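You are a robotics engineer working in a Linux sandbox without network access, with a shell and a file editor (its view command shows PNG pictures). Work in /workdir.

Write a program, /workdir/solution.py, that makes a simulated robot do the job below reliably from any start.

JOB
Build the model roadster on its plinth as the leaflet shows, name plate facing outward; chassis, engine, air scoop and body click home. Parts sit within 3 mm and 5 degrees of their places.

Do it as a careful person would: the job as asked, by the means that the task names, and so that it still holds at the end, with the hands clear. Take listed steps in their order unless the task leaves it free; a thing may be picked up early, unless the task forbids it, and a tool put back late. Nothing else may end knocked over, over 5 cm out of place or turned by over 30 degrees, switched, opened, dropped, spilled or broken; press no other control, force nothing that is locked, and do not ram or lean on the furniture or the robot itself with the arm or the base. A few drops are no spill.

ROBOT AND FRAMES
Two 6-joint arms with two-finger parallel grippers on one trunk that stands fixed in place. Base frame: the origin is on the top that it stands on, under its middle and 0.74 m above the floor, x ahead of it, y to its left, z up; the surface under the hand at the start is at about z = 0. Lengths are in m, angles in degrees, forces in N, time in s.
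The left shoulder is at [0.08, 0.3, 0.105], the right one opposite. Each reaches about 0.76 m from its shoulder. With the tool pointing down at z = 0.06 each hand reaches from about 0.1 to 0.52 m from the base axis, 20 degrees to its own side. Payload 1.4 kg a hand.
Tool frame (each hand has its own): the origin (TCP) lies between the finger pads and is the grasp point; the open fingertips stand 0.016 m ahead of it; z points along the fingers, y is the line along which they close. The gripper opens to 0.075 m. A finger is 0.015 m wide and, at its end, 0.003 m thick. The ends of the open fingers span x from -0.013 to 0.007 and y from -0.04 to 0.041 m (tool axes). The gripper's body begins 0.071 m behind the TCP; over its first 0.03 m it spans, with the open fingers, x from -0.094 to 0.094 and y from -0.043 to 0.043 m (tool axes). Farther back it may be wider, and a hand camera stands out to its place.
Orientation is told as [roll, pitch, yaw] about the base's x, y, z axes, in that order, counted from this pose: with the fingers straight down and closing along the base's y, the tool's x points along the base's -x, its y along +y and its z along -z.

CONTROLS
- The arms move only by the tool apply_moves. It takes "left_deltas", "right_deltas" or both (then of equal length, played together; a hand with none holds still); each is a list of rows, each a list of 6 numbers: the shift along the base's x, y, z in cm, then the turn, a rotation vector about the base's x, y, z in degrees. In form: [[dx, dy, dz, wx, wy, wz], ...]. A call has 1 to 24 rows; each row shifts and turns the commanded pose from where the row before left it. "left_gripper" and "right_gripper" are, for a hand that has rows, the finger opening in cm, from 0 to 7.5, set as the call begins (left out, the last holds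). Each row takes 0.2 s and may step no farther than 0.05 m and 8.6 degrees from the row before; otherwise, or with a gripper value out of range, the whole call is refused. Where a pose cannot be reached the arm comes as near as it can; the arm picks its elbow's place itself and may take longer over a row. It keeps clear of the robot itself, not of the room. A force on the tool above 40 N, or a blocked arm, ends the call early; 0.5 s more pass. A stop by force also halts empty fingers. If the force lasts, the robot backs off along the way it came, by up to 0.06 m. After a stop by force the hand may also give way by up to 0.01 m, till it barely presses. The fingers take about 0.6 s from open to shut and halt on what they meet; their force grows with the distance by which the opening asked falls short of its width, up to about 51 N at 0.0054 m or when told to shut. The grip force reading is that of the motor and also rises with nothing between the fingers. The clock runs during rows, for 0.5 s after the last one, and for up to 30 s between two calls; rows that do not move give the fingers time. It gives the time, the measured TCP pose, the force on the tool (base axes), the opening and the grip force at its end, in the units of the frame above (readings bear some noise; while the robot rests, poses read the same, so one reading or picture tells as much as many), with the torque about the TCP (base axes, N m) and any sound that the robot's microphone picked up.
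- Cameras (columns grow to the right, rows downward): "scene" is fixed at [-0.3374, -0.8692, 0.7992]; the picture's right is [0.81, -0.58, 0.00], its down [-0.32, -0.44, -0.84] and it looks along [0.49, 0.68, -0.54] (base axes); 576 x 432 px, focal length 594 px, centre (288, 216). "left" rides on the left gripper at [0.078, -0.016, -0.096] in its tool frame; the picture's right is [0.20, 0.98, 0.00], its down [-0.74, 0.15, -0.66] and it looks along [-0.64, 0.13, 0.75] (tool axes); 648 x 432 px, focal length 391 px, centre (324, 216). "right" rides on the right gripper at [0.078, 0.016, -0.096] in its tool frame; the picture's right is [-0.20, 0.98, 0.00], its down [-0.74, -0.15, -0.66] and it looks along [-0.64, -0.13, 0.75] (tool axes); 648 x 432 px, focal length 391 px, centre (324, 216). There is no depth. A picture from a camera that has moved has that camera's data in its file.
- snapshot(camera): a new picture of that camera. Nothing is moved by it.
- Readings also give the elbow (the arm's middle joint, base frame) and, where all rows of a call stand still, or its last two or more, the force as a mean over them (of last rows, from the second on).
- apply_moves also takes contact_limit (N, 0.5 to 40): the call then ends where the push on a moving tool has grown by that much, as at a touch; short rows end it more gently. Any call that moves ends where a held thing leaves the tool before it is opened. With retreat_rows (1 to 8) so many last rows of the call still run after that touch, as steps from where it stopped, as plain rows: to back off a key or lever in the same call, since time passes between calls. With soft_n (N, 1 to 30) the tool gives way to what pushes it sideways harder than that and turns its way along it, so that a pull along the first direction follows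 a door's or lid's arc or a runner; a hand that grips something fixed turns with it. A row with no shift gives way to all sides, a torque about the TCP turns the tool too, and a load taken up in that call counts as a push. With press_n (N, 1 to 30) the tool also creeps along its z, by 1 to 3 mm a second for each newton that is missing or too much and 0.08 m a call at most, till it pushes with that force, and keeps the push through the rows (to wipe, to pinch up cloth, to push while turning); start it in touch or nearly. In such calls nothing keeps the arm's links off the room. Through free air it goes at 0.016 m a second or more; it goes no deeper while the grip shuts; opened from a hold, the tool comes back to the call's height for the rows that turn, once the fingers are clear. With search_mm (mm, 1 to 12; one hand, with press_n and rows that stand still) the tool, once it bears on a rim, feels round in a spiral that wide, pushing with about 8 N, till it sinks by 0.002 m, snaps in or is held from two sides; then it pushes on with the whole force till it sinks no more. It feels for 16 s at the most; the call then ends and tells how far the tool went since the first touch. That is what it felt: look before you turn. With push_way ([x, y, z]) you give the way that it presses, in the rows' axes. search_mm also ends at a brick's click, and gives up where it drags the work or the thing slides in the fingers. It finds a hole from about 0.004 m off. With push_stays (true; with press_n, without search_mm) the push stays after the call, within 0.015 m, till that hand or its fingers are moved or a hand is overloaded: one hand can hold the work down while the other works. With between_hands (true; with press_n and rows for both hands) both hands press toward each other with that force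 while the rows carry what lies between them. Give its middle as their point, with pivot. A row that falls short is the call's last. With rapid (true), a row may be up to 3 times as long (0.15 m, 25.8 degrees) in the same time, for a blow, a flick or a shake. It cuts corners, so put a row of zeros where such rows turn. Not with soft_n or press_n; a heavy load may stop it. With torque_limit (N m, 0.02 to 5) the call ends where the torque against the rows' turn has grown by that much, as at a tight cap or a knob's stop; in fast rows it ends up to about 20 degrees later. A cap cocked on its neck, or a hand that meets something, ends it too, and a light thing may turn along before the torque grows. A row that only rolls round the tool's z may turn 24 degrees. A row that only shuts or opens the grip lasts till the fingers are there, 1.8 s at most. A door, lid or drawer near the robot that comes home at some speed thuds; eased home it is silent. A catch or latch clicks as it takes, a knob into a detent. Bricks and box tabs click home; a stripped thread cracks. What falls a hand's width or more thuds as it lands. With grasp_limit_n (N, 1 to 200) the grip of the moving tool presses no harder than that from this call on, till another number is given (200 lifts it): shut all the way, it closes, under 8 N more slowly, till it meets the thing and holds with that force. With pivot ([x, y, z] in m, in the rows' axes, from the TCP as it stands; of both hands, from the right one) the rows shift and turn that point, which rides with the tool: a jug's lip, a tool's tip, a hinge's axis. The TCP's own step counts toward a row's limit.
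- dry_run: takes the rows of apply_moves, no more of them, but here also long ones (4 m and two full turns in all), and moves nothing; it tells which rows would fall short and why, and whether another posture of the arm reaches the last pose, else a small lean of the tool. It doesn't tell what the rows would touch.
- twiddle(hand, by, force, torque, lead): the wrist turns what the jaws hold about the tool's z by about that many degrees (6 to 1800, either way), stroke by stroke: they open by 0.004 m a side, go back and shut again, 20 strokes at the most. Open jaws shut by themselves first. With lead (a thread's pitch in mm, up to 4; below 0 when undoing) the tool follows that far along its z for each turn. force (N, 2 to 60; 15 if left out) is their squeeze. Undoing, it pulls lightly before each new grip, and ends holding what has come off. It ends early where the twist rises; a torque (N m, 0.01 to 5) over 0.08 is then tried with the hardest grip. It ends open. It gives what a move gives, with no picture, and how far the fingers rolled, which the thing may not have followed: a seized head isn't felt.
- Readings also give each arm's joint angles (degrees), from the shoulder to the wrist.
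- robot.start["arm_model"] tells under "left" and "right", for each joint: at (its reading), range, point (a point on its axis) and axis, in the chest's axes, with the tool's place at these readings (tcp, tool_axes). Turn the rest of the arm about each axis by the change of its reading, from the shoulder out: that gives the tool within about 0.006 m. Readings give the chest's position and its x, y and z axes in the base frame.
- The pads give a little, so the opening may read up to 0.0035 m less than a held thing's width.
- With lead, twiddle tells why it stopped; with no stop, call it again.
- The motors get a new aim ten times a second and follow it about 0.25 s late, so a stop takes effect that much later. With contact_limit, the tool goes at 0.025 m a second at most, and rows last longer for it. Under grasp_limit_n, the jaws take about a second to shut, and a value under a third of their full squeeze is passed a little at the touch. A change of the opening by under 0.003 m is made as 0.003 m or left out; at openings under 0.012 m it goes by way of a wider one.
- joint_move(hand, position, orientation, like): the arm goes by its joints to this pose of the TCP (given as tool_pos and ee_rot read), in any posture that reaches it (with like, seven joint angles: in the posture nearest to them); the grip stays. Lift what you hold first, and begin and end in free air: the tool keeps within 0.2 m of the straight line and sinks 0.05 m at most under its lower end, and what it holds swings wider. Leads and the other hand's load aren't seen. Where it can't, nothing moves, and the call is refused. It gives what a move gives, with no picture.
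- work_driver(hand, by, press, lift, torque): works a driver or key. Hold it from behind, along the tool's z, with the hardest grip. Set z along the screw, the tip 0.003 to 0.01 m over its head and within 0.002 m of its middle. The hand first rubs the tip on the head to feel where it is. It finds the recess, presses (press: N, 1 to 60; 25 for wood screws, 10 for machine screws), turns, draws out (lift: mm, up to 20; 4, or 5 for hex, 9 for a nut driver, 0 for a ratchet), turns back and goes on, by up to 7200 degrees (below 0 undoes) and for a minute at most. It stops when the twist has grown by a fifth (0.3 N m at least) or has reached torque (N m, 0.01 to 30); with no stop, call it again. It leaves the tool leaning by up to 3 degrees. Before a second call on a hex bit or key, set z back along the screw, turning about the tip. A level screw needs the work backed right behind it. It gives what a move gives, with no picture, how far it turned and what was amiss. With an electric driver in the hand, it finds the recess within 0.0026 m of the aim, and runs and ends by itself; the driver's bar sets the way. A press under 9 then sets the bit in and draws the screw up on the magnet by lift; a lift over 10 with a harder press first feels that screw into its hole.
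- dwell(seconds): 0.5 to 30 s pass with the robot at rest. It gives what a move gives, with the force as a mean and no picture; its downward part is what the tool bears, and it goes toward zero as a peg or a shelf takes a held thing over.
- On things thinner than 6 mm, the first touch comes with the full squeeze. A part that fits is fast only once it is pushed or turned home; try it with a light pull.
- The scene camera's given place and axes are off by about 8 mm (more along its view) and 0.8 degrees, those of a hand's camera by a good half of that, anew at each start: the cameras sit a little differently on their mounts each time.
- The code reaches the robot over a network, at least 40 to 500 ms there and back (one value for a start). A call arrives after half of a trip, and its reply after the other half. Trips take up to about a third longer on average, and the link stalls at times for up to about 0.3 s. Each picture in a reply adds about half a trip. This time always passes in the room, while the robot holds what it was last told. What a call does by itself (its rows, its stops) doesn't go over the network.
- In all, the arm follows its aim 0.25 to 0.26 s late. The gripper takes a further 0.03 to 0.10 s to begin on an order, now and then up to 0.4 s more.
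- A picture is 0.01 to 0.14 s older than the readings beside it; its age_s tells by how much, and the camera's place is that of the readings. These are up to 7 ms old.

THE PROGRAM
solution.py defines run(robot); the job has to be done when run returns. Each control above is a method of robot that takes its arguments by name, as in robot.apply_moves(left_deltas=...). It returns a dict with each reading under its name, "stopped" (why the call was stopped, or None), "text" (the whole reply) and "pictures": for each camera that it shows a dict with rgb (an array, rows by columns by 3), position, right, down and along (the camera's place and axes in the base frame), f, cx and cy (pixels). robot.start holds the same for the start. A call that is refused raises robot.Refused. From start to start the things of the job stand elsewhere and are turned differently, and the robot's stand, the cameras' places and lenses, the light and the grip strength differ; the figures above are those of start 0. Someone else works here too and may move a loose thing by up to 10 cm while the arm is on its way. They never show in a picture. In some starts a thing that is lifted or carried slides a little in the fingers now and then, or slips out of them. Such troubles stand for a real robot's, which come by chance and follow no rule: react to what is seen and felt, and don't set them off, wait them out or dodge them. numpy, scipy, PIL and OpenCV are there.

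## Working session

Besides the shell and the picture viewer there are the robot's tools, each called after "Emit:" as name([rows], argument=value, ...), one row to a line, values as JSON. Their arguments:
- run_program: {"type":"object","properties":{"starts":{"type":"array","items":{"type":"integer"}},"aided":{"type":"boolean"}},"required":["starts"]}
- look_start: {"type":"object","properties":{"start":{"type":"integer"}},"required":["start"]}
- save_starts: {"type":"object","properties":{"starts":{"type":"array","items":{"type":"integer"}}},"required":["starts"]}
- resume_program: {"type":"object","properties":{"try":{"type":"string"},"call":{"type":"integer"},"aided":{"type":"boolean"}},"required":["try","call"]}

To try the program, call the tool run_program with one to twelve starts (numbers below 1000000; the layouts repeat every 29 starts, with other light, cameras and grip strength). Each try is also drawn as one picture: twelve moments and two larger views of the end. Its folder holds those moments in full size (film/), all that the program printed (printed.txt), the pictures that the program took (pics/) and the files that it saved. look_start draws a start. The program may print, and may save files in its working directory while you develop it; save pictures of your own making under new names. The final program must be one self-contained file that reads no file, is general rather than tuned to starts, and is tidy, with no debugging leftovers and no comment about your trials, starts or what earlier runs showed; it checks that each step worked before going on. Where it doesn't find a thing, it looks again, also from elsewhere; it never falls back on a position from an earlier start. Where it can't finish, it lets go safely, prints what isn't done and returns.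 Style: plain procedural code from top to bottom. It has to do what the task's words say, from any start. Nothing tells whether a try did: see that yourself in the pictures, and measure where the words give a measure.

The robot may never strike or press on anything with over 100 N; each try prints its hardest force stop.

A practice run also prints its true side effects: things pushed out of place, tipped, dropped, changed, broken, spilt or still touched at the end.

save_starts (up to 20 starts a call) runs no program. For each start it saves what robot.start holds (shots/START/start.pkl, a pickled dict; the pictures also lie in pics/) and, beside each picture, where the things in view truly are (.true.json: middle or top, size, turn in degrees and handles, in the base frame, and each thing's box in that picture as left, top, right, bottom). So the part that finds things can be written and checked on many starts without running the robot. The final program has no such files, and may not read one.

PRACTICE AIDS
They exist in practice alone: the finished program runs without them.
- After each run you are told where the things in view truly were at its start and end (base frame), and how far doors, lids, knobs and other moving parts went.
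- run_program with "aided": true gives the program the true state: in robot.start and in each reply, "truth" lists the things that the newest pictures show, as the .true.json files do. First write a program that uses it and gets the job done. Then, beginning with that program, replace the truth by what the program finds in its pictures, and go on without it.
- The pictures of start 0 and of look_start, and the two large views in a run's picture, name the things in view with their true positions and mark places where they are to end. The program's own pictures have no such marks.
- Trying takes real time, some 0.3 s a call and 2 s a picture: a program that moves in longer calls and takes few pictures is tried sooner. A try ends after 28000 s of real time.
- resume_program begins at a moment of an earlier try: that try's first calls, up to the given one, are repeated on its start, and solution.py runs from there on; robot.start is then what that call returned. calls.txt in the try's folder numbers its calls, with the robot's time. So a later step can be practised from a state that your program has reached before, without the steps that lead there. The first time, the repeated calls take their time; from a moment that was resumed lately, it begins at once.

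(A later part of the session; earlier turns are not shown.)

```bash
cd /workdir && cat src/10_geom.py src/20_parts.py
```

```text
import cv2
import numpy as np
from scipy.linalg import block_diag
from scipy.sparse.csgraph import dijkstra
from scipy.spatial import ConvexHull
from scipy.spatial.distance import cdist
from scipy.spatial.transform import Rotation

MM = 0.001
DEG = np.pi / 180
UP = np.array([0.0, 0.0, 1.0])

# Paints against the table's grey, in logarithms: a run of (red/green, green/blue), its spread, a range of lightness.
PAINTS = {"table": ([(0, 0)], 0.015, (-0.9, 0.4)),
          "wood": ([(0.2, 0.28), (0.26, 0.44)], 0.025, (-0.6, 0.35)),
          "slate": ([(-0.01, -0.07), (-0.012, -0.095)], 0.015, (-1.4, -0.05)),
          "paper": ([(0.048, 0.032)], 0.015, (0, 0.6)),
          "red": ([(0.35, 0.02), (0.75, 0.13), (0.95, 0.27)], 0.05, (-1.8, -0.35)),
          "orange": ([(0.4, 0.15), (0.68, 0.45), (0.85, 0.95)], 0.06, (-1.2, 0.1)),
          "brown": ([(0.33, 0.2), (0.47, 0.42), (0.56, 0.7)], 0.045, (-1.7, -0.35)),
          "gold": ([(0.3, 0.7), (0.42, 1.1), (0.45, 1.5)], 0.06, (-0.8, 0.5)),
          "teal": ([(-0.15, 0), (-0.6, -0.03), (-1.5, -0.08)], 0.06, (-1.4, 0)),
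          "black": ([(0.02, 0), (0.15, 0.12)], 0.05, (-2.7, -1.15)),
          "cream": ([(0.06, 0.09), (0.08, 0.14), (0.16, 0.24)], 0.025, (-0.7, 0.8)),
          "chrome": ([(0.02, 0.015), (0.12, 0.13)], 0.03, (-0.9, 0.9)),
          "grille": ([(0.02, 0), (0.2, 0.3)], 0.07, (-2.2, -0.2)),
          "dark": ([(0, 0), (0.6, 0.3)], 0.3, (-2.8, -1.4)),
          "any": ([(0, 0)], 9, (-3, 1))}


# ---------------------------------------------------------------- poses

def unit(v):
    v = np.asarray(v, float)
    return v / np.maximum(np.linalg.norm(v, axis=-1, keepdims=True), 1e-12)


def turn(vector):
    """Rotation matrix of a rotation vector."""
    return cv2.Rodrigues(np.asarray(vector, float))[0]


def turn_of(R):
    """Rotation vector of a rotation matrix."""
    return cv2.Rodrigues(np.ascontiguousarray(R))[0].ravel()


def spin(axis, angles):
    """Rotation matrices about a coordinate axis."""
    i, j = (axis + 1) % 3, (axis + 2) % 3
    R = np.zeros(np.shape(angles) + (3, 3))
    R[..., axis, axis] = 1
    R[..., i, i] = R[..., j, j] = np.cos(angles)
    R[..., j, i] = np.sin(angles)
    R[..., i, j] = -R[..., j, i]
    return R


def pose(R=np.eye(3), p=(0, 0, 0)):
    T = np.zeros(np.broadcast_shapes(np.shape(R)[:-2], np.shape(p)[:-1]) + (4, 4))
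    T[..., :3, :3], T[..., :3, 3], T[..., 3, 3] = R, p, 1
    return T


def inv(T):
    return np.linalg.inv(T)


def carry(T, points):
    return np.asarray(points) @ T[:3, :3].T + T[:3, 3]


def carry_each(poses, points):
    """Points carried by each of many poses."""
    moved = np.asarray(points) @ poses[..., :3, :3].swapaxes(-1, -2)
    return moved + (poses[..., :3, 3] if np.ndim(points) == 1 else poses[..., None, :3, 3])


def shifted(T, by):
    return pose(T[..., :3, :3], T[..., :3, 3] + by)


def nudged(T, step):
    """T shifted by step[:3] and turned about its own origin by step[3:], both in the outer frame's axes."""
    return pose(turn(step[3:]) @ T[:3, :3], T[:3, 3] + step[:3])


def between(A, B):
    """The step that nudges A into B."""
    return np.r_[B[:3, 3] - A[:3, 3], turn_of(B[:3, :3] @ A[:3, :3].T)]


def apart(A, B):
    """Distance and angle between two poses."""
    step = between(A, B)
    return np.linalg.norm(step[:3]), np.linalg.norm(step[3:])


def heading(T):
    return np.arctan2(T[1, 0], T[0, 0])


# ---------------------------------------------------------------- shapes (sizes in mm)

def block(x, y, z, chamfer=0.0):
    """Corners of a box, its top edges chamfered."""
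    c = chamfer
    corners = [(a, b, h) for a in x for b in y for h in (z[0], z[1] - c)]
    if c:
        corners += [(a, b, z[1]) for a in (x[0] + c, x[1] - c) for b in (y[0] + c, y[1] - c)]
    return np.array(corners, float)


def rounded(corners, radius):
    """A convex shape grown by a radius all round."""
    ways = unit([(a, b, c) for a in (-1, 0, 1) for b in (-1, 0, 1) for c in (-1, 0, 1) if a or b or c])
    return (np.asarray(corners, float)[:, None] + radius * ways).reshape(-1, 3)


def cushion(x, y, z, radius):
    """A box with all its edges rounded."""
    return rounded(block(*[(a + radius, b - radius) for a, b in (x, y, z)]), radius)


def lathe(profile, axis, at=(0, 0, 0), sides=16):
    """A turned shape; the profile lists (place along the axis, radius)."""
    a = (np.arange(sides) + 0.5) * 2 * np.pi / sides
    grow = 2 / (1 + np.cos(np.pi / sides))
    rings = [np.c_[np.full(sides, h), grow * r * np.cos(a), grow * r * np.sin(a)] for h, r in profile]
    return np.roll(np.vstack(rings), axis, axis=1) + at


def both(half):
    return (-half, half)


def around(middle, half):
    return (middle - half, middle + half)


def facets(points):
    """Planes of a convex hull, and its edges as (corner, corner, plane, plane)."""
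    hull = ConvexHull(points)
    scaled = hull.equations * [1, 1, 1, 50]
    same = (np.abs(scaled[:, None] - scaled).max(2) < 1e-4).argmax(1)
    kept, index = np.unique(same, return_inverse=True)
    edges = [(*np.delete(hull.simplices[i], k), index[i], index[j])
             for i, others in enumerate(hull.neighbors) for k, j in enumerate(others) if index[i] < index[j]]
    return hull.equations[kept], np.array(edges), hull


def depth_in(model, points):
    """How far each point lies outside each piece (negative inside)."""
    return np.maximum.reduceat(points @ model["planes"][:, :3].T + model["planes"][:, 3], model["first"], axis=1)


def build(pieces, spacing=1.0):
    """Model of convex pieces, each (corners, paint, kind); kind is sharp, smooth, hole or mark.

    It holds the pieces' planes, points along their edges and painted spots on their faces.
    """
    rng = np.random.default_rng(0)
    planes, first, lines, spots = [], [], [], []
    for k, (corners, paint, kind) in enumerate(pieces):
        corners = corners * MM
        eq, edges, hull = facets(corners)
        first.append(sum(map(len, planes)))
        planes.append(eq)
        for a, b, f, g in edges:
            way = corners[b] - corners[a]
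            share = np.linalg.norm(way) / (spacing * MM)
            count = max(1, round(share))
            crease = kind != "smooth" and eq[f, :3] @ eq[g, :3] < 0.8
            for t in (np.arange(count) + 0.5) / count:
                lines.append([*(corners[a] + t * way), *unit(way), *eq[f, :3], *eq[g, :3], crease, share / count, k])
        corner = corners[hull.simplices]
        area = np.linalg.norm(np.cross(corner[:, 1] - corner[:, 0], corner[:, 2] - corner[:, 0]), axis=1) / 2
        count = int(area.sum() / (1.6 * spacing * MM) ** 2) + 1
        face = np.searchsorted(np.cumsum(area) / area.sum(), (np.arange(count) + 0.5) / count)
        where = np.einsum("ij,ijk->ik", rng.dirichlet([1, 1, 1], count), corner[face])
        spots.append(np.c_[where, hull.equations[face, :3] * (-1 if kind == "hole" else 1), np.full(count, k)])
    lines, spots = np.array(lines), np.vstack(spots)
    hole = np.array([kind == "hole" for _, _, kind in pieces])
    model = {"planes": np.vstack(planes).astype(np.float32), "first": np.array(first), "hole": hole,
             "paints": np.array([list(PAINTS).index(paint) for _, paint, _ in pieces]),
             "solids": [corners * MM for corners, _, kind in pieces if kind != "hole"]}

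    def exposed(points, piece, slack):
        depth = depth_in(model, points)
        depth[np.arange(len(points)), piece] = 1
        solid, void = depth[:, ~hole].min(1), depth[:, hole].min(1, initial=1)
        return np.where(hole[piece], solid < 0.3 * MM, solid > slack) & (void > slack)

    piece = lines[:, 14].astype(int)
    seamless = np.array([kind == "smooth" for _, _, kind in pieces])[piece]
    lines = lines[exposed(lines[:, :3], piece, np.where(seamless, 0.05 * MM, -0.05 * MM))]
    spots = rng.permutation(spots[exposed(spots[:, :3], spots[:, 6].astype(int), 0.02 * MM)])
    corners = np.vstack(model["solids"])
    middle = (corners.min(0) + corners.max(0)) / 2
    model.update(edge=lines[:, :3], way=lines[:, 3:6], left=lines[:, 6:9], right=lines[:, 9:12],
                 crease=lines[:, 12] > 0, length=lines[:, 13] * spacing * MM, piece=lines[:, 14].astype(int),
                 spot=spots[:, :3], normal=spots[:, 3:6], paint=model["paints"][spots[:, 6].astype(int)],
                 corners=corners[ConvexHull(corners).vertices], middle=middle, half=np.ptp(corners, axis=0) / 2,
                 radius=np.linalg.norm(corners - middle, axis=1).max())
    return model


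def hidden_by(model, T, points, eye):
    """Which points the model at pose T hides from the eye."""
    back = inv(T)
    points, eye = carry(back, points), carry(back, eye)
    way = unit(eye - points)
    near = np.linalg.norm(np.cross(model["middle"] - points, way), axis=1) < model["radius"]
    hidden = np.zeros(len(points), bool)
    if not near.any():
        return hidden
    planes, first, hole = model["planes"], model["first"], model["hole"]
    grown = np.repeat(np.where(hole, 0.15 * MM, -0.12 * MM), np.diff(np.r_[first, len(planes)]))
    height = points[near].astype(np.float32) @ planes[:, :3].T + (planes[:, 3] - grown).astype(np.float32)
    slope = way[near].astype(np.float32) @ planes[:, :3].T
    slope[np.abs(slope) < 1e-7] = 1e-7
    t = -height / slope
    enter = np.maximum(np.maximum.reduceat(np.where(slope < 0, t, -1), first, axis=1), 0)
    leave = np.minimum.reduceat(np.where(slope > 0, t, 9), first, axis=1)
    blocked = (leave > enter)[:, ~hole]
    for k in np.flatnonzero(hole):
        blocked &= ~((enter[:, [k]] <= enter[:, ~hole]) & (leave[:, [k]] >= leave[:, ~hole]))
    hidden[near] = blocked.any(1)
    return hidden


# ---------------------------------------------------------------- the kit (x forward, z up, origin under the socket)

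LEAN = 27 * DEG


def plinth_shape():
    pieces = [(block(both(114.3), (-74.3, 59.3), (0, 14)), "slate", "sharp"),
              (block(both(30), both(18.7), (14, 38), 2), "slate", "sharp"),
              (block(both(31.9), around(-66, 5.85), (14, 22)), "slate", "sharp"),
              (block(both(27.3), around(-66, 2.2), (14, 22)), "any", "hole")]
    return pieces + [(block(around(x, 1.65), around(y, 8.2), (14, 16.3)), "slate", "sharp")
                     for x in (-70.9, -45.3, 54.3, 77.9) for y in both(38.5)]


def axle_shape(radius, width):
    pieces = [(lathe([(-32, 3), (32, 3)], 1, sides=12), "chrome", "smooth")]
    for s in (-1, 1):
        tyre = [(32, radius - 1.5), (33.5, radius), (30.5 + width, radius), (32 + width, radius - 1.5)]
        hub = [(31.9, 0.625 * radius), (32.1 + width, 0.625 * radius)]
        pieces += [(lathe([(s * y, r) for y, r in tyre], 1, sides=24), "black", "smooth"),
                   (lathe([(s * y, r) for y, r in hub], 1, sides=20), "any", "sharp")]
    return pieces


def chassis_shape():
    boxes = [block(both(87.8), both(24.9), (9.6, 13.9)), block((-49.7, -6.3), both(23.75), (13.9, 19), 1.5),
             block(around(46, 9), both(5), (13.9, 21), 1.2), block(around(77.1, 2.05), both(8.9), (13.9, 21.8), 1.2)]
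    for s in (-1, 1):
        boxes += [block(x, around(22 * s, 2.9), (0, 9.6)) for x in ((-87.8, -66.6), (-57.4, 57.4), (66.6, 87.8))]
        boxes += [block(around(-30, 5), around(11.5 * s, 3.5), (19, 25), 1.2)]
    return [(box, "red", "sharp") for box in boxes]


def engine_shape():
    pieces = [(block(both(15.85), both(12), (0, 16.8)), "orange", "sharp"),
              (block(both(6), both(3), (16.8, 22), 0.9), "orange", "sharp"),
              (lathe([(15.85, 5.1), (19.1, 5.1)], 0, (0, 0, 8.65), 12), "chrome", "sharp")]
    for s in (-1, 1):
        cover = block(both(13.7), both(2.7), both(1.75)) @ spin(0, -34 * s * DEG).T + (0, 13.6 * s, 14.25)
        pieces += [(cover, "chrome", "sharp"), (lathe([(-15.5, 1.4), (8.5, 1.4)], 0, (0, 16.7 * s, 3.3), 8), "any", "smooth")]
    return pieces


def radiator_shape():
    lamps = [lathe([(-0.7, 2.2), (4, 4.6), (5.6, 4.6)], 0, (0, y, 13.9), 12) for y in both(19.4)]
    return [(cushion(both(5.35), both(15), (0, 30), 2.7), "teal", "smooth"),
            (block((4.85, 6), both(11.25), (2.7, 27.3)), "grille", "sharp"),
            (block(both(2.4), both(9.2), (0, 8)), "any", "hole")] + [(lamp, "any", "smooth") for lamp in lamps]


def scoop_shape():
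    dots = [lathe([(10.4, 2.45), (11.25, 2.45)], 0, (0, y, 10.5), 12) for y in both(3.1)]
    return [(cushion(both(10.9), both(6.9), (0, 15), 1.8), "chrome", "smooth"),
            (block(both(10.39), both(6.39), (0.51, 14.49)), "chrome", "sharp"),
            (block(both(6.3), both(3.3), (0, 5.5)), "any", "hole")] + [(dot, "red", "sharp") for dot in dots]


def seat_shape():
    return [(cushion((-10.3, 10.2), both(10), (0, 9.9), 2.4), "brown", "smooth"),
            (cushion((-16.7, -9.7), both(9.8), (0, 32), 2.4), "brown", "smooth")]


def body_shape():
    sections = ((-61.2, 23.2, 13.3), (-58.2, 26, 19.4), (-51.4, 28.8, 26), (24.3, 28.8, 26), (36.5, 27.2, 26), (50.3, 21, 26))
    shoulder = [(5 * np.cos(a) - 5, 5 * np.sin(a) - 5) for a in np.radians([0, 30, 60, 90])]
    shell = [(x, s * (y + dy), h) for x, y, z in sections for s in (-1, 1)
             for dy, h in [(0, 0)] + [(dy, z + dz) for dy, dz in shoulder]]
    return [(np.array(shell, float), "teal", "smooth"), (block(both(22.1), both(24.1), (0, 26)), "any", "hole"),
            (block(around(29.6, 2.2), both(15.3), (17, 26)), "any", "hole"),
            (lathe([(26, 2.9), (33.2, 2.9), (34.2, 1.9)], 2, (-39.3, 0, 0), 12), "any", "sharp")]


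def spare_shape():
    return [(lathe([(0, 13.5), (1.2, 15), (6.8, 15), (8, 13.5)], 2, sides=24), "black", "smooth"),
            (lathe([(-0.1, 9.4), (8.1, 9.4)], 2, sides=20), "cream", "sharp"),
            (lathe([(-0.15, 3.1), (8.15, 3.1)], 2, sides=12), "any", "hole")]


def windscreen_shape():
    return [(block(both(1.9), both(24), (10, 28)), "chrome", "sharp"), (block(both(1.9), both(22.4), (11.6, 26.4)), "any", "hole"),
            (block(both(1.9), both(15), (0, 10)), "chrome", "sharp")]


def plate_shape():
    return [(block(both(27), both(2), (0.6, 26)), "gold", "sharp")]


def chassis_board_shape():
    rails = [block(around(x, half), around(5 + s * gap, 1.5), (6, 8.5))
             for x, half, gap in ((-64, 41, 12), (60, 47, 13)) for s in (-1, 1)]
    return [(box, "wood", "sharp") for box in [block(both(120), both(110), (0, 6))] + rails]


def coach_board_shape():
    rails = [block(around(x, half), around(78.3 + s * 4.6, 1.9), (6, 13)) for x, half in ((-55.3, 17), (50, 20)) for s in (-1, 1)]
    stand = lathe([(6, 4), (10.3, 4)], 2, (65, 5, 0), 8)
    return [(box, "wood", "sharp") for box in [block(both(110), both(110), (0, 6))] + rails] + [(stand, "wood", "smooth")]


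def leaflet_shape():
    sheet = block((0, 1), both(210), (0, 297)) @ spin(1, LEAN).T
    return [(np.vstack([sheet, block((192, 193), both(210), (0, 1))]), "paper", "sharp")]


# Sections of a finger from its tip back: z, x of the near and the far edge, and the thickness at each.
FINGER = ((16, 5.3, -3.8, 2.8, 2.9), (14, 6.3, -6, 3.4, 2.1), (6, 7, -14.6, 4.5, 2.7), (-6, 6.8, -25, 6.7, 4.7),
          (-14, 7.2, -32, 8.5, 6.8), (-24, 7.1, -42, 13, 10.2), (-34, 7.1, -53.7, 17.1, 13.7),
          (-44, 7.3, -72.7, 21.2, 16.6), (-52, 6.5, -93, 25.1, 18.9), (-70, 6.5, -93, 25.1, 18.9))


def finger_shape(s):
    rings = [np.array([(near, 0.035 * (16 - z), z), (far, 0.035 * (16 - z), z), (near, a, z), (far, b, z)]) * (1, s, 1)
             for z, near, far, a, b in FINGER]
    return [(np.vstack(pair), "black", "smooth") for pair in zip(rings, rings[1:])]


def resting_ways(model):
    """Turns that lay the model on each of the faces it can rest on, the upright one first."""
    planes = facets(model["corners"])[0]
    reach = model["corners"] - model["weight"]
    ways = [np.eye(3)]
    for normal in planes[:, :3]:
        R = Rotation.align_vectors([-UP], [normal])[0].as_matrix()
        tipped = spin(2, np.arange(12) * 30 * DEG) @ (np.sin(11 * DEG), 0, -np.cos(11 * DEG)) @ R
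        steady = (reach @ tipped.T).max(0).min() > (reach @ normal).max()
        if steady and all((model["alike"][:, :3, :3] @ normal @ -way[2]).max() < 0.95 for way in ways):
            ways.append(R)
    return np.array(ways)


def kit_item(shape, spacing=1.0, half_turns=(), round_axis=None):
    """Model of a thing. It looks the same after half a turn about the given axes, and after any about its round axis."""
    model = build(shape, spacing)
    turns = np.array([np.eye(3)] + [spin(axis, np.pi) for axis in half_turns])
    if round_axis is not None:
        turns = (turns[:, None] @ spin(round_axis, np.arange(24) * 15 * DEG)).reshape(-1, 3, 3)
    model["alike"] = pose(turns, model["middle"] - turns @ model["middle"])
    model["round"], model["weight"] = round_axis, model["spot"].mean(0)
    model["feet"] = np.vstack([model["corners"][:: 1 + len(model["corners"]) // 100], model["spot"][:120]])
    model["rests"] = resting_ways(model)
    return model


KIT = {"plinth": kit_item(plinth_shape(), 2), "leaflet": kit_item(leaflet_shape(), 5),
       "chassis board": kit_item(chassis_board_shape(), 3), "coach board": kit_item(coach_board_shape(), 3),
       "chassis": kit_item(chassis_shape(), 1.3), "body": kit_item(body_shape(), 1.2),
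       "rear axle": kit_item(axle_shape(19, 14), 1, [2], 1), "front axle": kit_item(axle_shape(16, 8), 1, [2], 1),
       "engine": kit_item(engine_shape(), 0.8), "radiator": kit_item(radiator_shape(), 0.8),
       "name plate": kit_item(plate_shape()), "spare wheel": kit_item(spare_shape(), 0.8, [0], 2),
       "seat": kit_item(seat_shape(), 0.8), "windscreen": kit_item(windscreen_shape(), 1, [2]),
       "air scoop": kit_item(scoop_shape(), 0.6)}
FINGERS = {s: build(finger_shape(s), 1.5) for s in (-1, 1)}
PALM = build([(block((-94, 12), both(43), (-170, -71)), "black", "sharp")], 10)
FLOORS = ("chassis board", "coach board", "plinth")

# Where the fingers take each part: the point between them, the axis along which they close, the width there,
# how far their tips reach beyond that point, and a cost.
GRIPS = {"rear axle": [((0, 0, 0), 0, 6, 6, 0)], "front axle": [((0, 0, 0), 0, 6, 6, 0)],
         "chassis": [((0, 0, 8), 1, 49.8, 5, 0), ((0, 0, 10), 1, 49.8, 3.5, 1), ((22, 0, 8), 1, 49.8, 5, 1.5), ((-22, 0, 9), 1, 49.8, 5, 1.5)],
         "engine": [((0, 0, 12), 1, 35.6, 5.5, 0), ((1.6, 0, 10), 0, 35, 4, 0.5)],
         "radiator": [((0.3, 0, 21), 0, 11.4, 6, 0), ((0, 0, 24.5), 1, 30, 3.5, 0.7), ((0, 0, 15), 2, 30, 3, 2),
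                      ((0, 0, 23.5), 1, 30, 1, 2.5), ((0, 7, 15), 2, 30, 3, 3), ((0, -7, 15), 2, 30, 3, 3), ((0, 0, 15), 2, 30, -1, 5)],
         "air scoop": [((0, 0, 9), 1, 13.8, 3.7, 0), ((0.2, 0, 9), 0, 22.2, 3.7, 0.5), ((0, 0, 7.5), 2, 15, 4, 1)],
         "seat": [((-13.2, 0, 22), 0, 7, 6, 0), ((-13.2, 0, 24), 1, 19.6, 5, 1), ((-13.2, 0, 27), 1, 19.6, 2, 1.5),
                  ((0, 0, 6), 1, 20, 3.5, 0.7), ((3, 0, 5), 2, 9.9, 4, 1)],
         "body": [((-4, 0, 14), 1, 57.6, 6, 0), ((8, 0, 15), 1, 57.6, 5, 0.7)],
         "spare wheel": [((0, 0, 5.5), 1, 30, 3, 0), ((0, 0, 6), 1, 30, 1.5, 1.5)],
         "windscreen": [((0, 0, 21), 0, 3.8, 6, 0), ((0, 0, 21), 1, 48, 4, 1.5), ((0, 0, 26), 1, 48, 0, 3),
                        ((0, 0, 23), 1, 48, -1, 4), ((0, 0, 23), 1, 48, -2.5, 5)],
         "name plate": [((0, 0, 18), 1, 4, 6, 0), ((0, 0, 18), 0, 54, 4, 1.5), ((0, 0, 23), 0, 54, 0, 3),
                        ((0, 0, 20), 0, 54, -1, 4), ((0, 0, 20), 0, 54, -2.5, 5)]}

# The leaflet's steps: the part, the floor that it goes on, its place and turn there, the depth of its socket, and whether it clicks.
STEPS = (("rear axle", "plinth", (-58, 0, 33, 0), 3, False), ("front axle", "plinth", (66, 0, 30, 0), 3, False),
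         ("chassis", "plinth", (4, 0, 28.4, 0), 10, True), ("engine", "plinth", (50, 0, 42.3, 0), 7, True),
         ("radiator", "plinth", (81.1, 0, 42.3, 0), 7.5, False), ("air scoop", "plinth", (50, 0, 59.1, 0), 5, True),
         ("seat", "plinth", (-26, 11.5, 47.4, 0), 6, False), ("seat", "plinth", (-26, -11.5, 47.4, 0), 6, False),
         ("body", "plinth", (-24, 0, 42.3, 0), 5, True), ("spare wheel", "plinth", (-63.3, 0, 68.3, 0), 7, False),
         ("windscreen", "plinth", (5.6, 0, 59.3, 0), 8.5, False), ("name plate", "plinth", (0, -66, 13.4, 0), 8.5, False))
RACKS = (("spare wheel", "coach board", (65, 5, 10.5, 0), 5.5, False), ("windscreen", "coach board", (-55.5, 78.3, 6, -90), 7, False),
         ("name plate", "coach board", (49.7, 78.3, 5.5, 0), 7, False), ("name plate", "coach board", (49.7, 78.3, 5.5, 180), 7, False))
```

```bash
cd /workdir && cat src/30_fit.py src/40_arm.py src/45_move.py
```

```text
# ---------------------------------------------------------------- fitting shapes to pictures

def lens(picture, points):
    """Columns, rows and depths of points."""
    points = np.asarray(points)
    R, eye = picture["pose"][:3, :3], picture["pose"][:3, 3]
    x, y, z = R.T.astype(points.dtype) @ points.reshape(-1, 3).T - (eye @ R).astype(points.dtype)[:, None]
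    scale = float(picture["f"]) / np.maximum(z, 0.001)
    u, v = x * scale + float(picture["centre"][0]), y * scale + float(picture["centre"][1])
    return [a.reshape(points.shape[:-1]) for a in (u, v, z)]


def project(picture, points):
    """Pixels and depths of points."""
    u, v, depth = lens(picture, points)
    return np.stack([u, v], -1), depth


def sight(picture, pixels):
    """Directions of the rays through pixels."""
    flat = (np.asarray(pixels, float) - picture["centre"]) / picture["f"]
    return unit(np.concatenate([flat, np.ones_like(flat[..., :1])], -1) @ picture["pose"][:3, :3].T)


def pixel_of(picture, points):
    """Flat indices of the pixels of points, held within the picture."""
    u, v, _ = lens(picture, points)
    rows, columns = picture["free"].shape
    return (v + 0.5).clip(0, rows - 1).astype(np.int32) * columns + (u + 0.5).clip(0, columns - 1).astype(np.int32)


def in_view(picture, points):
    """Which points fall inside the picture and beside the gripper."""
    return picture["free"].take(pixel_of(picture, points))


def unhidden(picture, points, things):
    seen = in_view(picture, points)
    for model, T in things:
        index = np.flatnonzero(seen)
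        seen[index] = ~hidden_by(model, T, points[index], picture["pose"][:3, 3])
    return seen


def outline(picture, model, T, things, most=900):
    """Indices of the model's edge points that show in the picture."""
    to_eye = unit(carry(inv(T), picture["pose"][:3, 3]) - model["edge"])
    left, right = (to_eye * model["left"]).sum(1), (to_eye * model["right"]).sum(1)
    hollow = model["hole"][model["piece"]]
    shows = (left * right < 0) | model["crease"] & (hollow | (np.minimum(left, right) > 0.05))
    index = np.flatnonzero(shows & (np.abs((to_eye * model["way"]).sum(1)) < 0.97))
    index = index[in_view(picture, carry(T, model["edge"][index]))]
    index = index[np.linspace(0, len(index) - 1, min(most, len(index))).astype(int)]
    return index[unhidden(picture, carry(T, model["edge"][index]), things)]


def edge_profile(picture, points, ways, reach):
    """Edge strength across each edge point, with the offsets in pixels and the directions across."""
    pixels, _ = project(picture, points)
    along = unit(project(picture, points + ways * MM)[0] - pixels)
    across = np.c_[-along[:, 1], along[:, 0]]
    offsets = np.arange(-reach - 1, reach + 1.1, 0.5, dtype=np.float32)
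    grid = [np.float32(pixels[:, [k]]) + offsets * np.float32(across[:, [k]]) for k in (0, 1)]
    tone = sum(cv2.remap(picture["tone"], grid[0] + np.float32(s * along[:, [0]]), grid[1] + np.float32(s * along[:, [1]]),
                         cv2.INTER_LINEAR, borderMode=cv2.BORDER_REPLICATE).astype(np.float32) for s in (-0.8, 0.8))
    change = (tone[:, 2:] - tone[:, :-2]) / 512
    return np.sqrt(np.square(change) @ np.ones(3, np.float32)), offsets[1:-1], across, pixels


def match_edges(picture, points, ways, spread):
    """For each edge point the offset to the picture's edge nearby, and the weight of that match."""
    strength, offsets, across, pixels = edge_profile(picture, points, ways, int(2.5 * spread + 2))
    before, middle, after = strength[:, :-2], strength[:, 1:-1], strength[:, 2:]
    peak = (middle >= before) & (middle > after)
    place = offsets[1:-1] + 0.25 * (before - after) / np.minimum(before + after - 2 * middle, -1e-6)
    clear = np.maximum(middle - 1, 0)
    likely = peak * clear / (clear + 4) * np.exp(-0.5 * (np.where(peak, place, 0) / spread) ** 2)
    likely = likely ** 2
    total = likely.sum(1)
    offset = (likely * np.where(peak, place, 0)).sum(1) / np.maximum(total, 1e-9)
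    return offset, np.sqrt(likely.max(1)), across, pixels


def pixel_gain(picture, points, across):
    """Pixels moved across an edge for each metre that its point moves."""
    R = picture["pose"][:3, :3]
    local = (points - picture["pose"][:3, 3]) @ R
    gain = np.c_[across, -(across * local[:, :2]).sum(1) / local[:, 2]] * picture["f"] / local[:, [2]]
    return gain @ R.T


def belief(shift, angle):
    """Weights that hold a pose to within so many mm and degrees along and about the axes."""
    return np.diag(1 / np.r_[np.broadcast_to(shift, 3) * MM, np.broadcast_to(angle, 3) * DEG] ** 2)


def fit(group, T, pictures, others=(), weights=belief(20, 20), expected=None, spreads=(6, 3, 1.5, 1), most=900):
    """Lay a rigid group of (model, pose within the group) on the edges in the pictures.

    Returns the pose, the share of its edges that were found, and how firmly they hold it.
    """
    expected = T if expected is None else expected
    found, firmness = 0.0, np.zeros((6, 6))
    for spread in spreads:
        things = [(model, T @ L) for model, L in group] + list(others)
        views = []
        for picture in pictures:
            picked = [(model, L, outline(picture, model, T @ L, things, most)) for model, L in group]
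            points = np.vstack([carry(L, model["edge"][i]) for model, L, i in picked])
            ways = np.vstack([model["way"][i] @ L[:3, :3].T for model, L, i in picked])
            if len(points) > 5:
                views.append((picture, points, ways))
        if not views:
            return T, 0.0, firmness
        for _ in range(4):
            firmness, pull, matched = np.zeros((6, 6)), np.zeros(6), []
            for picture, local, ways in views:
                points = carry(T, local)
                offset, weight, across, _ = match_edges(picture, points, ways @ T[:3, :3].T, spread)
                gain = pixel_gain(picture, points, across)
                J = np.c_[gain, np.cross(points - T[:3, 3], gain)]
                matched.append(weight)
                weight = weight / (4 + spread ** 2)
                firmness += J.T @ (J * weight[:, None])
                pull += J.T @ (weight * offset)
            step = np.linalg.solve(firmness + weights, 1.3 * pull + weights @ between(T, expected))
            T = nudged(T, step)
            found = np.concatenate(matched).mean()
            if np.abs(step[:3]).max() < 0.02 * MM * spread and np.abs(step[3:]).max() < 0.05 * DEG * spread:
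                break
    return T, found, firmness


# ---------------------------------------------------------------- the arms' geometry

SIDES = {"left": 1, "right": -1}
DOWNWARD = np.diag([-1.0, 1.0, -1.0])
LINKS = ((2, (0.02, 0, 0)), (1, (0, 0, 0.264)), (1, (0.245, 0, 0.06)), (1, (0, 0, -0.074)), (0, (0, 0, 0)),
         (2, (-0.044, 0, -0.1663)))
MASSES = np.array([0, 1.4, 1.0, 0.45, 0.4, 0.8])
LOWEST = np.radians([-148, -88, -66, -178, -88, -118])
HIGHEST = np.radians([148, 118, 85, -2, 88, 118])
STIFFNESS = np.array([80, 80, 80, 10, 10, 10.0])


def shoulder(side):
    return np.array([0.06, 0.3 * side, 0.105])


def links(side, angles):
    """Poses of the six links and of the tool."""
    T = np.zeros(angles.shape[:-1] + (7, 4, 4))
    T[..., 3, 3] = 1
    R, p = np.eye(3), shoulder(side)
    for k, (axis, length) in enumerate(LINKS):
        R = R @ spin(axis, angles[..., k])
        T[..., k, :3, :3], T[..., k, :3, 3] = R, p
        p = p + R @ length
    T[..., 6, :3, :3], T[..., 6, :3, 3] = R @ DOWNWARD, p
    return T


def joint_axes(frames):
    return np.stack([frames[..., k, :3, axis] for k, (axis, _) in enumerate(LINKS)], -2)


def gravity_torques(frames):
    origins = frames[..., :3, 3]
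    middles = (origins[..., :-1, :] + origins[..., 1:, :]) / 2
    mass = np.cumsum(MASSES[::-1])[::-1]
    moment = np.flip(np.cumsum(np.flip(middles * MASSES[:, None], -2), -2), -2) - origins[..., :-1, :] * mass[:, None]
    return (np.cross(moment, -9.81 * UP) * joint_axes(frames)).sum(-1)


def solve(side, T):
    """Joint angles for tool poses; nan where the arm is too short."""
    R = T[..., :3, :3]
    wrist = T[..., :3, 3] - R @ DOWNWARD @ LINKS[5][1] - shoulder(side)
    swing = np.arctan2(wrist[..., 1], wrist[..., 0])
    M = spin(2, -swing) @ R @ DOWNWARD
    pitch = np.arctan2(M[..., 0, 2], M[..., 2, 2])
    out = np.hypot(wrist[..., 0], wrist[..., 1]) - 0.02 + 0.074 * np.sin(pitch)
    high = wrist[..., 2] + 0.074 * np.cos(pitch)
    upper, fore = 0.264, np.hypot(0.245, 0.06)
    cosine = (out ** 2 + high ** 2 - upper ** 2 - fore ** 2) / (2 * upper * fore)
    bend = np.arccos(np.where(np.abs(cosine) < 1, cosine, np.nan))
    lean = np.arctan2(out, high) - np.arctan2(fore * np.sin(bend), upper + fore * np.cos(bend))
    elbow = bend - np.arctan2(0.245, 0.06)
    return np.stack([swing, lean, elbow, pitch - lean - elbow, np.arcsin(np.clip(-M[..., 1, 2], -1, 1)),
                     np.arctan2(M[..., 1, 0], M[..., 1, 1])], -1)


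def leeway(angles):
    """Degrees left to the nearest joint limit."""
    return np.nan_to_num(np.minimum(angles - LOWEST, HIGHEST - angles).min(-1) / DEG, nan=-99)


def offsets(arm, angles):
    """By how much the joints truly stand off their readings."""
    return arm["errors"][6:12] + arm["errors"][12:18] * gravity_torques(links(arm["side"], angles))


def mountings(arm):
    """The corrections at the foot of the arm and at its tool."""
    foot = pose(p=shoulder(arm["side"]))
    return nudged(foot, arm["errors"][:6]) @ inv(foot), nudged(np.eye(4), arm["errors"][18:])


def true_links(arm, angles):
    foot, tip = mountings(arm)
    frames = foot @ links(arm["side"], angles + offsets(arm, angles))
    frames[..., 6, :, :] = frames[..., 6, :, :] @ tip
    return frames


def tool_at(arm, angles):
    """Where the tool truly is at these joint readings."""
    return true_links(arm, angles)[..., 6, :, :]


def angles_for(arm, T):
    """The joint readings that truly bring the tool to these poses."""
    foot, tip = mountings(arm)
    angles = solve(arm["side"], inv(foot) @ T @ inv(tip))
    return angles - offsets(arm, angles - arm["errors"][6:12])


def arm_balls(arm, angles):
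    """Middles and radii of balls that fill the arm from the gripper's body back."""
    balls = [(6, (x, y, -0.08), 0.012) for x in (-0.084, -0.04, 0.0) for y in both(0.034)]
    balls += [(6, (0.081, -0.016 * arm["side"], -0.102), 0.02), (6, (0.04, -0.01 * arm["side"], -0.112), 0.018),
              (6, (-0.044, 0, -0.105), 0.034), (6, (-0.044, 0, -0.14), 0.034), (4, (0, 0, 0), 0.04),
              (3, (0.05, 0, -0.074), 0.04), (3, (0.04, 0, -0.02), 0.035), (3, (0, 0, 0), 0.045)]
    balls += [(2, (x, 0, 0.06), 0.04) for x in (0.06, 0.12, 0.18)] + [(1, (0, 0, z), 0.045) for z in (0.264, 0.2, 0.13, 0.065, 0)]
    link, place, radius = map(np.array, zip(*balls))
    frames = true_links(arm, angles)[..., link, :, :]
    return np.einsum("...kij,kj->...ki", frames[..., :3, :3], place) + frames[..., :3, 3], radius


def finger_skin():
    """Points all over one finger, closest together at its tip."""
    z, near, far, a, b = np.array(FINGER[::-1], float).T
    points = []
    for level in (16, 13, 10, 6.5, 3, -1, -5, -10, -15, -21, -28, -36, -44, -52, -61, -70):
        x0, x1, t0, t1 = (np.interp(level, z, v) for v in (near, far, a, b))
        for t in np.linspace(0, 1, int((x0 - x1) / (4 + (16 - level) / 8)) + 2):
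            points += [(x0 + t * (x1 - x0), y, level) for y in (0.035 * (16 - level), t0 + t * (t1 - t0))]
    return np.array(points) * MM


SKIN = finger_skin()


def finger_points(opening):
    """Points all over the two fingers, in the tool frame."""
    points = SKIN + (0, opening / 2, 0)
    return np.vstack([points, points * (1, -1, 1)])


def off_line(points, a, b):
    """Distance of points from the stretch between a and b."""
    way, reach = np.subtract(b, a), points - a
    t = ((reach * way).sum(-1) / (way * way).sum(-1)).clip(0, 1)
    return np.linalg.norm(reach - t[..., None] * way, axis=-1)


def whole_arm(arm, angles, opening):
    """Balls that fill the arm and its fingers."""
    middles, radii = arm_balls(arm, angles)
    fingers = carry_each(tool_at(arm, angles), finger_points(opening)[::7])
    return np.concatenate([middles, fingers], -2), np.r_[radii, np.full(fingers.shape[-2], 0.004)]


def own_room(arm, angles, opening):
    """For each row of joint angles the gap between the hand and the robot's own upper arm, feet and mast."""
    middles, radii = whole_arm(arm, angles, opening)
    hand, hand_radii = np.delete(middles, slice(14, 22), 1), np.delete(radii, slice(14, 22))
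    upper, foot = true_links(arm, angles)[:, None, 1:3, :3, 3], shoulder(arm["side"])
    spare = np.min([off_line(hand, foot * (1, 1, 0), foot) - 0.068, off_line(hand, upper[..., 0, :], upper[..., 1, :]) - 0.055,
                    off_line(np.abs(hand), (0.06, 0.2, 0), (0.06, 0.4, 0)) - 0.055, off_line(hand, (0, 0, 0), (0, 0, 0.03)) - 0.07], 0)
    return np.minimum((spare - hand_radii).min(1), (off_line(middles, (0, 0, 0), (0, 0, 0.8)) - radii - 0.043).min(1))


def jacobian(arm, angles, point):
    """How each joint moves and turns what the tool holds at this point."""
    frames = true_links(arm, angles)
    axes = joint_axes(frames)
    return np.c_[np.cross(axes, point - frames[:6, :3, 3]), axes].T


# ---------------------------------------------------------------- moving

PLAY = np.radians([0.13, 0, 0, 0, 0.1, 0.1])
LAG = np.radians([0.15, 0.32, 0.2, 0.21, 0.18, 0.19]) + PLAY
USUAL_ERRORS = np.r_[0, 0, 0, np.radians([0, -0.9, 0]), np.zeros(6), np.radians([0, 0.03, 0.03, 0.27, 0.27, 0]), -0.9 * MM, 0, -1.5 * MM, 0, 0, 0]


def read_pose(reply, hand):
    R = Rotation.from_euler("xyz", reply[hand + "_ee_rot"], degrees=True).as_matrix()
    return pose(R @ DOWNWARD, reply[hand + "_tool_pos"])


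def camera_pose(shot):
    return pose(Rotation.from_matrix(np.c_[shot["right"], shot["down"], shot["along"]]).as_matrix(), shot["position"])


def new_arm(robot, hand):
    tool = read_pose(robot.start, hand)
    angles = solve(SIDES[hand], tool)
    mount = inv(tool) @ camera_pose(robot.start["pictures"][hand])
    return {"robot": robot, "hand": hand, "side": SIDES[hand], "angles": angles, "aim": angles, "bias": np.zeros(6),
            "errors": USUAL_ERRORS, "read_mount": mount, "mount": mount, "opening": robot.start[hand + "_opening"],
            "load": None, "barred": [], "clicked": False}


def mirrored(arm, degrees):
    """Joint angles given for the left arm, for either arm."""
    return np.radians(degrees) * np.array([arm["side"], 1, 1, 1, arm["side"], arm["side"]])


def tool_now(arm):
    return tool_at(arm, arm["angles"])


def follow_motors(arm, tool):
    """Take in a reading of the tool's pose; a joint with play moves only once its motor has crossed that."""
    motors = solve(arm["side"], tool)
    arm["angles"] = arm["angles"].clip(motors - PLAY, motors + PLAY)


def stops_along(arm, path):
    """Joint angles, a row apart, that take the commanded pose through these."""
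    stops, pace = [arm["aim"]], 0.7 if arm["load"] else 1
    for goal in path:
        fine = links(arm["side"], np.linspace(stops[-1], goal, 9))[:, 6]
        count = 8 * max(max(d / 0.04, a / (7.5 * DEG)) for d, a in map(apart, fine, fine[1:])) / pace
        stops += list(np.linspace(stops[-1], goal, int(count) + 2)[1:])
    return np.array(stops)


def drive(arm, path, opening=None):
    """Command the arm through joint angles. Tells whether it ran to their end."""
    hand, stops = arm["hand"], stops_along(arm, path)
    grip = {} if opening is None else {hand + "_gripper": float(np.clip(opening * 100, 0, 7.5))}
    for some in (stops[first:first + 25] for first in range(0, len(stops) - 1, 24)):
        poses = links(arm["side"], some)[:, 6]
        rows = {hand + "_deltas": [(between(A, B) / np.repeat([0.01, DEG], 3)).tolist() for A, B in zip(poses, poses[1:])]}
        if own_room(arm, some, 0.075).min() < 0.03 and "short" in arm["robot"].dry_run(**rows)["text"]:
            arm["barred"].append(path[-1])
            return False
        reply = arm["robot"].apply_moves(**rows, **grip)
        follow_motors(arm, read_pose(reply, hand))
        arm["aim"], arm["opening"] = some[-1], reply[hand + "_opening"]
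        arm["clicked"] |= "snap" in reply["text"]
        if reply["stopped"] or "short" in reply["text"]:
            arm["aim"], arm["bias"] = arm["angles"], np.zeros(6)
            return False
    return True


def set_fingers(arm, opening):
    return drive(arm, [arm["aim"]] * 5, opening)


def lag_between(begin, end):
    """By how much the joints trail their command after a move."""
    return LAG * np.tanh((end - begin) / (0.12 * DEG))


def learn_bias(arm, begin):
    """Learn from a move through free air by how much the joints stand off their command, their lag aside."""
    miss = arm["aim"] - arm["angles"] - lag_between(begin, arm["angles"]) - arm["bias"]
    arm["bias"] = arm["bias"] + 0.25 * miss.clip(-0.6 * DEG, 0.6 * DEG)


def glide(arm, goal, step=0.004):
    """Move the tool straight to a pose, allowing for the lag of the joints."""
    begin = tool_now(arm)
    move = between(begin, goal)
    count = int(max(np.linalg.norm(move[:3]), 0.15 * np.linalg.norm(move[3:])) / step) + 1
    path = angles_for(arm, np.array([nudged(begin, move * k / count) for k in range(1, count + 1)]))
    return leeway(path).min() > 0 and drive(arm, list(path + lag_between(arm["angles"], path[-1]) + arm["bias"]))


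def settle(arm, goal, within=MM, tries=3):
    """Bring the tool to a pose in free air, as nearly as friction lets it. Tells whether it came near."""
    for k in range(tries + 1):
        miss, begin = between(tool_now(arm), goal), arm["angles"]
        if k == tries or np.linalg.norm(miss[:3] * (1, 1, 0.6)) < within and np.linalg.norm(miss[3:]) < DEG:
            return np.linalg.norm(miss[:3]) < 0.005
        if not glide(arm, goal):
            return False
        learn_bias(arm, begin)


def push(arm, stances, force, point):
    """Wind the joints up from each of these tool poses in turn, so that the tool presses down at a point with this force.

    The arm is stiffest along a slant, so a shift away from the last pose would ease or add to the force; that is made up for.
    """
    angles = angles_for(arm, np.array(stances))
    if not np.isfinite(angles).all():
        return False
    J = jacobian(arm, angles[-1], point)[:3]
    eased = 0.7 * (angles - angles[-1]) @ J.T @ np.linalg.inv(J / STIFFNESS @ J.T)[2]
    aims = (angles + arm["bias"] - np.outer(force + eased, J[2] / STIFFNESS)).clip(LOWEST + DEG, HIGHEST - DEG)
    return drive(arm, [(arm["aim"] + aims[0]) / 2, *aims, aims[-1]])


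def holding(arm):
    """Whether the fingers stand as far apart as the part that they took."""
    return abs(arm["opening"] - arm["width"] + 0.0015) < 0.0035 and arm["opening"] > 0.001
```

```bash
cd /workdir && cat src/80_look.py
```

```text
# ---------------------------------------------------------------- looking

SURVEY = ((40, 5, 15, -20, -50, 95), (10, -5, 35, -30, -55, 75), (-10, -10, 20, -15, 0, 80), (-35, 25, -20, -10, -10, 75),
          (-60, 0, 10, -25, 0, 100), (-60, -15, 15, -10, 5, 40), (-20, -15, 40, -20, 40, -85), (25, 5, 5, -15, -5, -110))
BY_SIZE = ("chassis", "body", "rear axle", "front axle", "engine", "radiator", "name plate", "spare wheel", "seat", "windscreen", "air scoop")
POSTURES = np.array([spin(2, yaw * DEG) @ spin(1, a * DEG) @ spin(0, b * DEG) @ DOWNWARD
                     for yaw in range(0, 360, 15) for a in (-45, -30, -15, 0, 15, 30) for b in (-40, -20, 0, 20, 40)])


def first_survey(robot):
    """Look over the whole table with both hands, and learn the arms' errors and where everything lies."""
    arms = [new_arm(robot, hand) for hand in SIDES]
    pictures = []
    for arm in arms:
        drive(arm, [mirrored(arm, (0, 0, 10, -15, 0, 0)), mirrored(arm, PARK)], 0.075)
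    for arm in arms:
        own = []
        for degrees in SURVEY:
            drive(arm, [mirrored(arm, degrees)] * 2)
            own.append(snap(arm))
        drive(arm, [mirrored(arm, PARK)] * 2)
        find_mount(arm, own)
        find_grey(arm, own)
        pictures += own
    floors, sightings = find_floors(arms, pictures)
    world = {"arms": arms, "things": floors + [find_leaflet(pictures, floors)], "plinth": floors[2], "in_vain": []}
    spot_parts(world, pictures)
    return world


def spot_parts(world, pictures):
    """Forget the loose parts and find them anew, the large ones first. For the part wanted next any guess is taken."""
    world["things"] = [thing for thing in world["things"] if thing["built"] or thing["kind"] not in GRIPS]
    left = [step[0] for step in steps_left(world)]
    for kind in sorted(left, key=BY_SIZE.index):
        wanted = kind == left[0] and all(thing["built"] or thing["kind"] != kind for thing in world["things"])
        worth, T = spot_part(kind, pictures, world["things"], world["in_vain"] if wanted else [])
        if worth > (-0.5 if wanted else 0.15):
            world["things"].append(new_thing(kind, T))
    note("survey", world)


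def survey_again(world):
    """Look over the whole table once more, from slightly other places, for whatever has been moved."""
    pictures = []
    for arm, other in zip(world["arms"], world["arms"][::-1]):
        park(world, other)
        for degrees in SURVEY:
            if travel(world, arm, mirrored(arm, degrees + CHANCE.uniform(-4, 4, 6)), 0.075):
                pictures.append(snap(arm))
    if not pictures:
        return
    views, flat = [backdrop(picture, []) for picture in pictures], relief([])
    for floor in world["things"][:len(FLOORS)]:
        things = car_of(world) if floor is world["plinth"] else [floor]
        group, slab = [(thing["model"], inv(floor["pose"]) @ thing["pose"]) for thing in things], slab_of(floor["kind"])
        poses = [pose(spin(2, heading(floor["pose"]) + a * DEG), p) for p in likely_places(slab, views, flat, 4)
                 for a in (-20, 0, 20) if np.linalg.norm(p - floor["pose"][:3, 3]) < 0.16]
        poses = climb(slab, np.array(poses + [floor["pose"]]), views, flat, np.geomspace(0.02, 0.001, 12), 2, 0, 500)
        fits = [fit(group, T, pictures, (), belief((8, 8, 0.3), (0.1, 0.1, 3)), None, (6, 3, 1.5), 150) for T in (floor["pose"], poses[0])]
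        T = fits[int(fits[1][1] > fits[0][1] + 0.05)][0]
        for thing, (_, L) in zip(things, group):
            thing["pose"] = T @ L
    spot_parts(world, pictures)


def middle_of(thing):
    return carry(thing["pose"], thing["model"]["middle"])


def look_at(world, thing, earlier=()):
    """A picture of a thing from near by, from another side than the earlier ones; None if there is no such place.

    A thing in one hand is looked at by the other, from low down and across the fingers.
    """
    point, distance = middle_of(thing), 0.165 + 0.9 * thing["model"]["radius"]
    holder = next((arm for arm in world["arms"] if arm["load"] is thing), None)
    others = nearby(bodies(world["things"], [thing]) + (hand_of(holder) if holder else []), point, 0.1)
    probes = carry(thing["pose"], thing["model"]["spot"][:16]) + (0 if holder else 0.004 * UP)
    options = []
    for arm in [other_arm(world, holder)] if holder else world["arms"]:
        ray = arm["mount"][:3, :3] @ unit([0, -0.22, 1])
        to_eye = -POSTURES @ ray
        bearing = ((np.arcsin(to_eye[:, 2]) - (28 if holder else 48) * DEG) / (20 * DEG)) ** 2
        for picture in earlier:
            bearing += 4 * np.exp((to_eye @ unit(picture["pose"][:3, 3] - point) - 1) / 0.3)
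        if holder:
            across = np.abs(to_eye @ tool_now(holder)[:3, 1])
            bearing += np.where(across > 0.3, 6 * (1 - across), np.inf)
        for reach in distance + np.array([0.05, 0.1, 0.15] if holder else [0, 0.07]):
            angles = angles_for(arm, pose(POSTURES, point - POSTURES @ (arm["mount"][:3, 3] + ray * reach)))
            costs = bearing + posture_costs(arm, angles) / 3 + 20 * (reach - distance) + 0.3 * np.abs(np.nan_to_num(angles) - arm["angles"]).max(1)
            options += [(costs[k], arm, angles[k], point + to_eye[k] * reach) for k in np.flatnonzero(np.isfinite(costs))]
    tries = 0
    for _, arm, angles, eye in sorted(options, key=lambda option: option[0])[:400]:
        hidden = np.any([hidden_by(model, T, probes, eye) for model, T in others] + [np.zeros(len(probes))], 0)
        if hidden.mean() > (0.7 if holder else 0.4) or tool_at(arm, angles)[2, 3] < 0.065:
            continue
        if room(world, arm, angles[None], 0.075, bodies(world["things"]), holder is not None)[0] < 0.015:
            continue
        if (holder or park(world, other_arm(world, arm))) and travel(world, arm, angles, 0.075):
            return snap(arm)
        tries += 1
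        if tries == 4:
            break
    return None


def examine(thing, pictures, others):
    """The poses in which a part may lie, going by pictures from near by, as (merit, whole views, pose), best first."""
    model, point = thing["model"], middle_of(thing)
    views, scene = [backdrop(picture, others) for picture in pictures], scenery(others, point, model["radius"])
    found = judged(model, [thing["pose"]], views, scene, 1)
    for _ in range(3):
        found += guesses(thing["kind"], point, views, others, scene, 4, True)
        found.sort(key=lambda guess: -guess[0])
        found += propped(model, [thing["pose"], found[0][2]], views, scene)
        worth, _, T = max(found, key=lambda guess: guess[0])
        if worth > 1:
            break
        point = carry(T, model["middle"])
    for _ in range(2):
        for view in views:
            seen = fit([(model, np.eye(4))], T, [view], scene["others"], belief(1, 0.05), None, (3, 1.5), 200)[0]
            view["pose"] = shifted(view["pose"], T[:3, 3] - seen[:3, 3])
        T = judged(model, [T], views, scene, 1)[0][2]
    found = judged(model, [T, *mistakable(model, T), *[guess[2] for guess in sorted(found, key=lambda guess: -guess[0])]], views, scene, 12)
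    note("inspect", thing, views, found, pictures)
    return found


def inspect(world, thing):
    """Look at a loose part from several sides until it is clear how it lies. Tells whether it is there."""
    pictures = []
    for count in (3, 5):
        while len(pictures) < count and (picture := look_at(world, thing, pictures)):
            pictures.append(picture)
        found = examine(thing, pictures, [other for other in world["things"] if other is not thing]) if pictures else []
        if not found or found[0][0] < 0.3:
            return False
        worth, _, thing["pose"] = found[0]
        if worth > 0.75 and all(guess[0] < worth - 0.08 for guess in found if gap_between(thing["model"], guess[2], thing["pose"])[1] > 30 * DEG):
            break
    return True


def car_of(world):
    return [world["plinth"]] + [thing for thing in world["things"] if thing["built"]]


def site_of(world, step):
    """The things that a step's part goes on."""
    return car_of(world) if step[1] == "plinth" else [world["things"][FLOORS.index(step[1])]]


def laid_on(world, things, picture, weights):
    """Lay things that belong together on a picture. Gives the pose of the first, and the share of their edges that was found."""
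    T = things[0]["pose"]
    group = [(thing["model"], inv(T) @ thing["pose"]) for thing in things]
    others = bodies([thing for thing in world["things"] if "board" not in thing["kind"]], things)
    others = nearby(others + hand_of(other_arm(world, picture["arm"])), T[:3, 3], things[0]["model"]["radius"] + 0.05)
    begins = [shifted(T, (x * MM, y * MM, 0)) for x, y in ((0, 0), (3, 0), (-3, 0), (0, 3), (0, -3))]
    fits = [fit(group, begin, [picture], others, weights, T, (4, 2, 1), 150) for begin in begins]
    fitted = max(fits, key=lambda option: option[1] - 0.005 * apart(option[0], T)[0] / MM)[0]
    fitted, found, _ = fit(group, fitted, [picture], others, weights, T, (1.5, 1), 400)
    note("refit", things, picture, fitted, found, others)
    return fitted, found


def refit(world, things, picture, weights, least):
    """Move things that belong together to where a picture shows them. Tells whether the least share of their edges was found."""
    T, found = laid_on(world, things, picture, weights)
    move = T @ inv(things[0]["pose"])
    for thing in things if found > least else ():
        thing["pose"] = move @ thing["pose"]
    return found > least


def refit_site(world, step, picture):
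    return refit(world, site_of(world, step), picture, belief((3, 3, 1), (0.5, 0.5, 1.5)), 0.45)


def side_view(world, thing, site):
    """A picture by the other hand of the part that one holds over a site, its place told by that site; or None."""
    picture = look_at(world, thing)
    T, found = laid_on(world, site, picture, belief(4, 1.5)) if picture else (None, 0)
    return dict(picture, pose=site[0]["pose"] @ inv(T) @ picture["pose"]) if found > 0.45 else None
```

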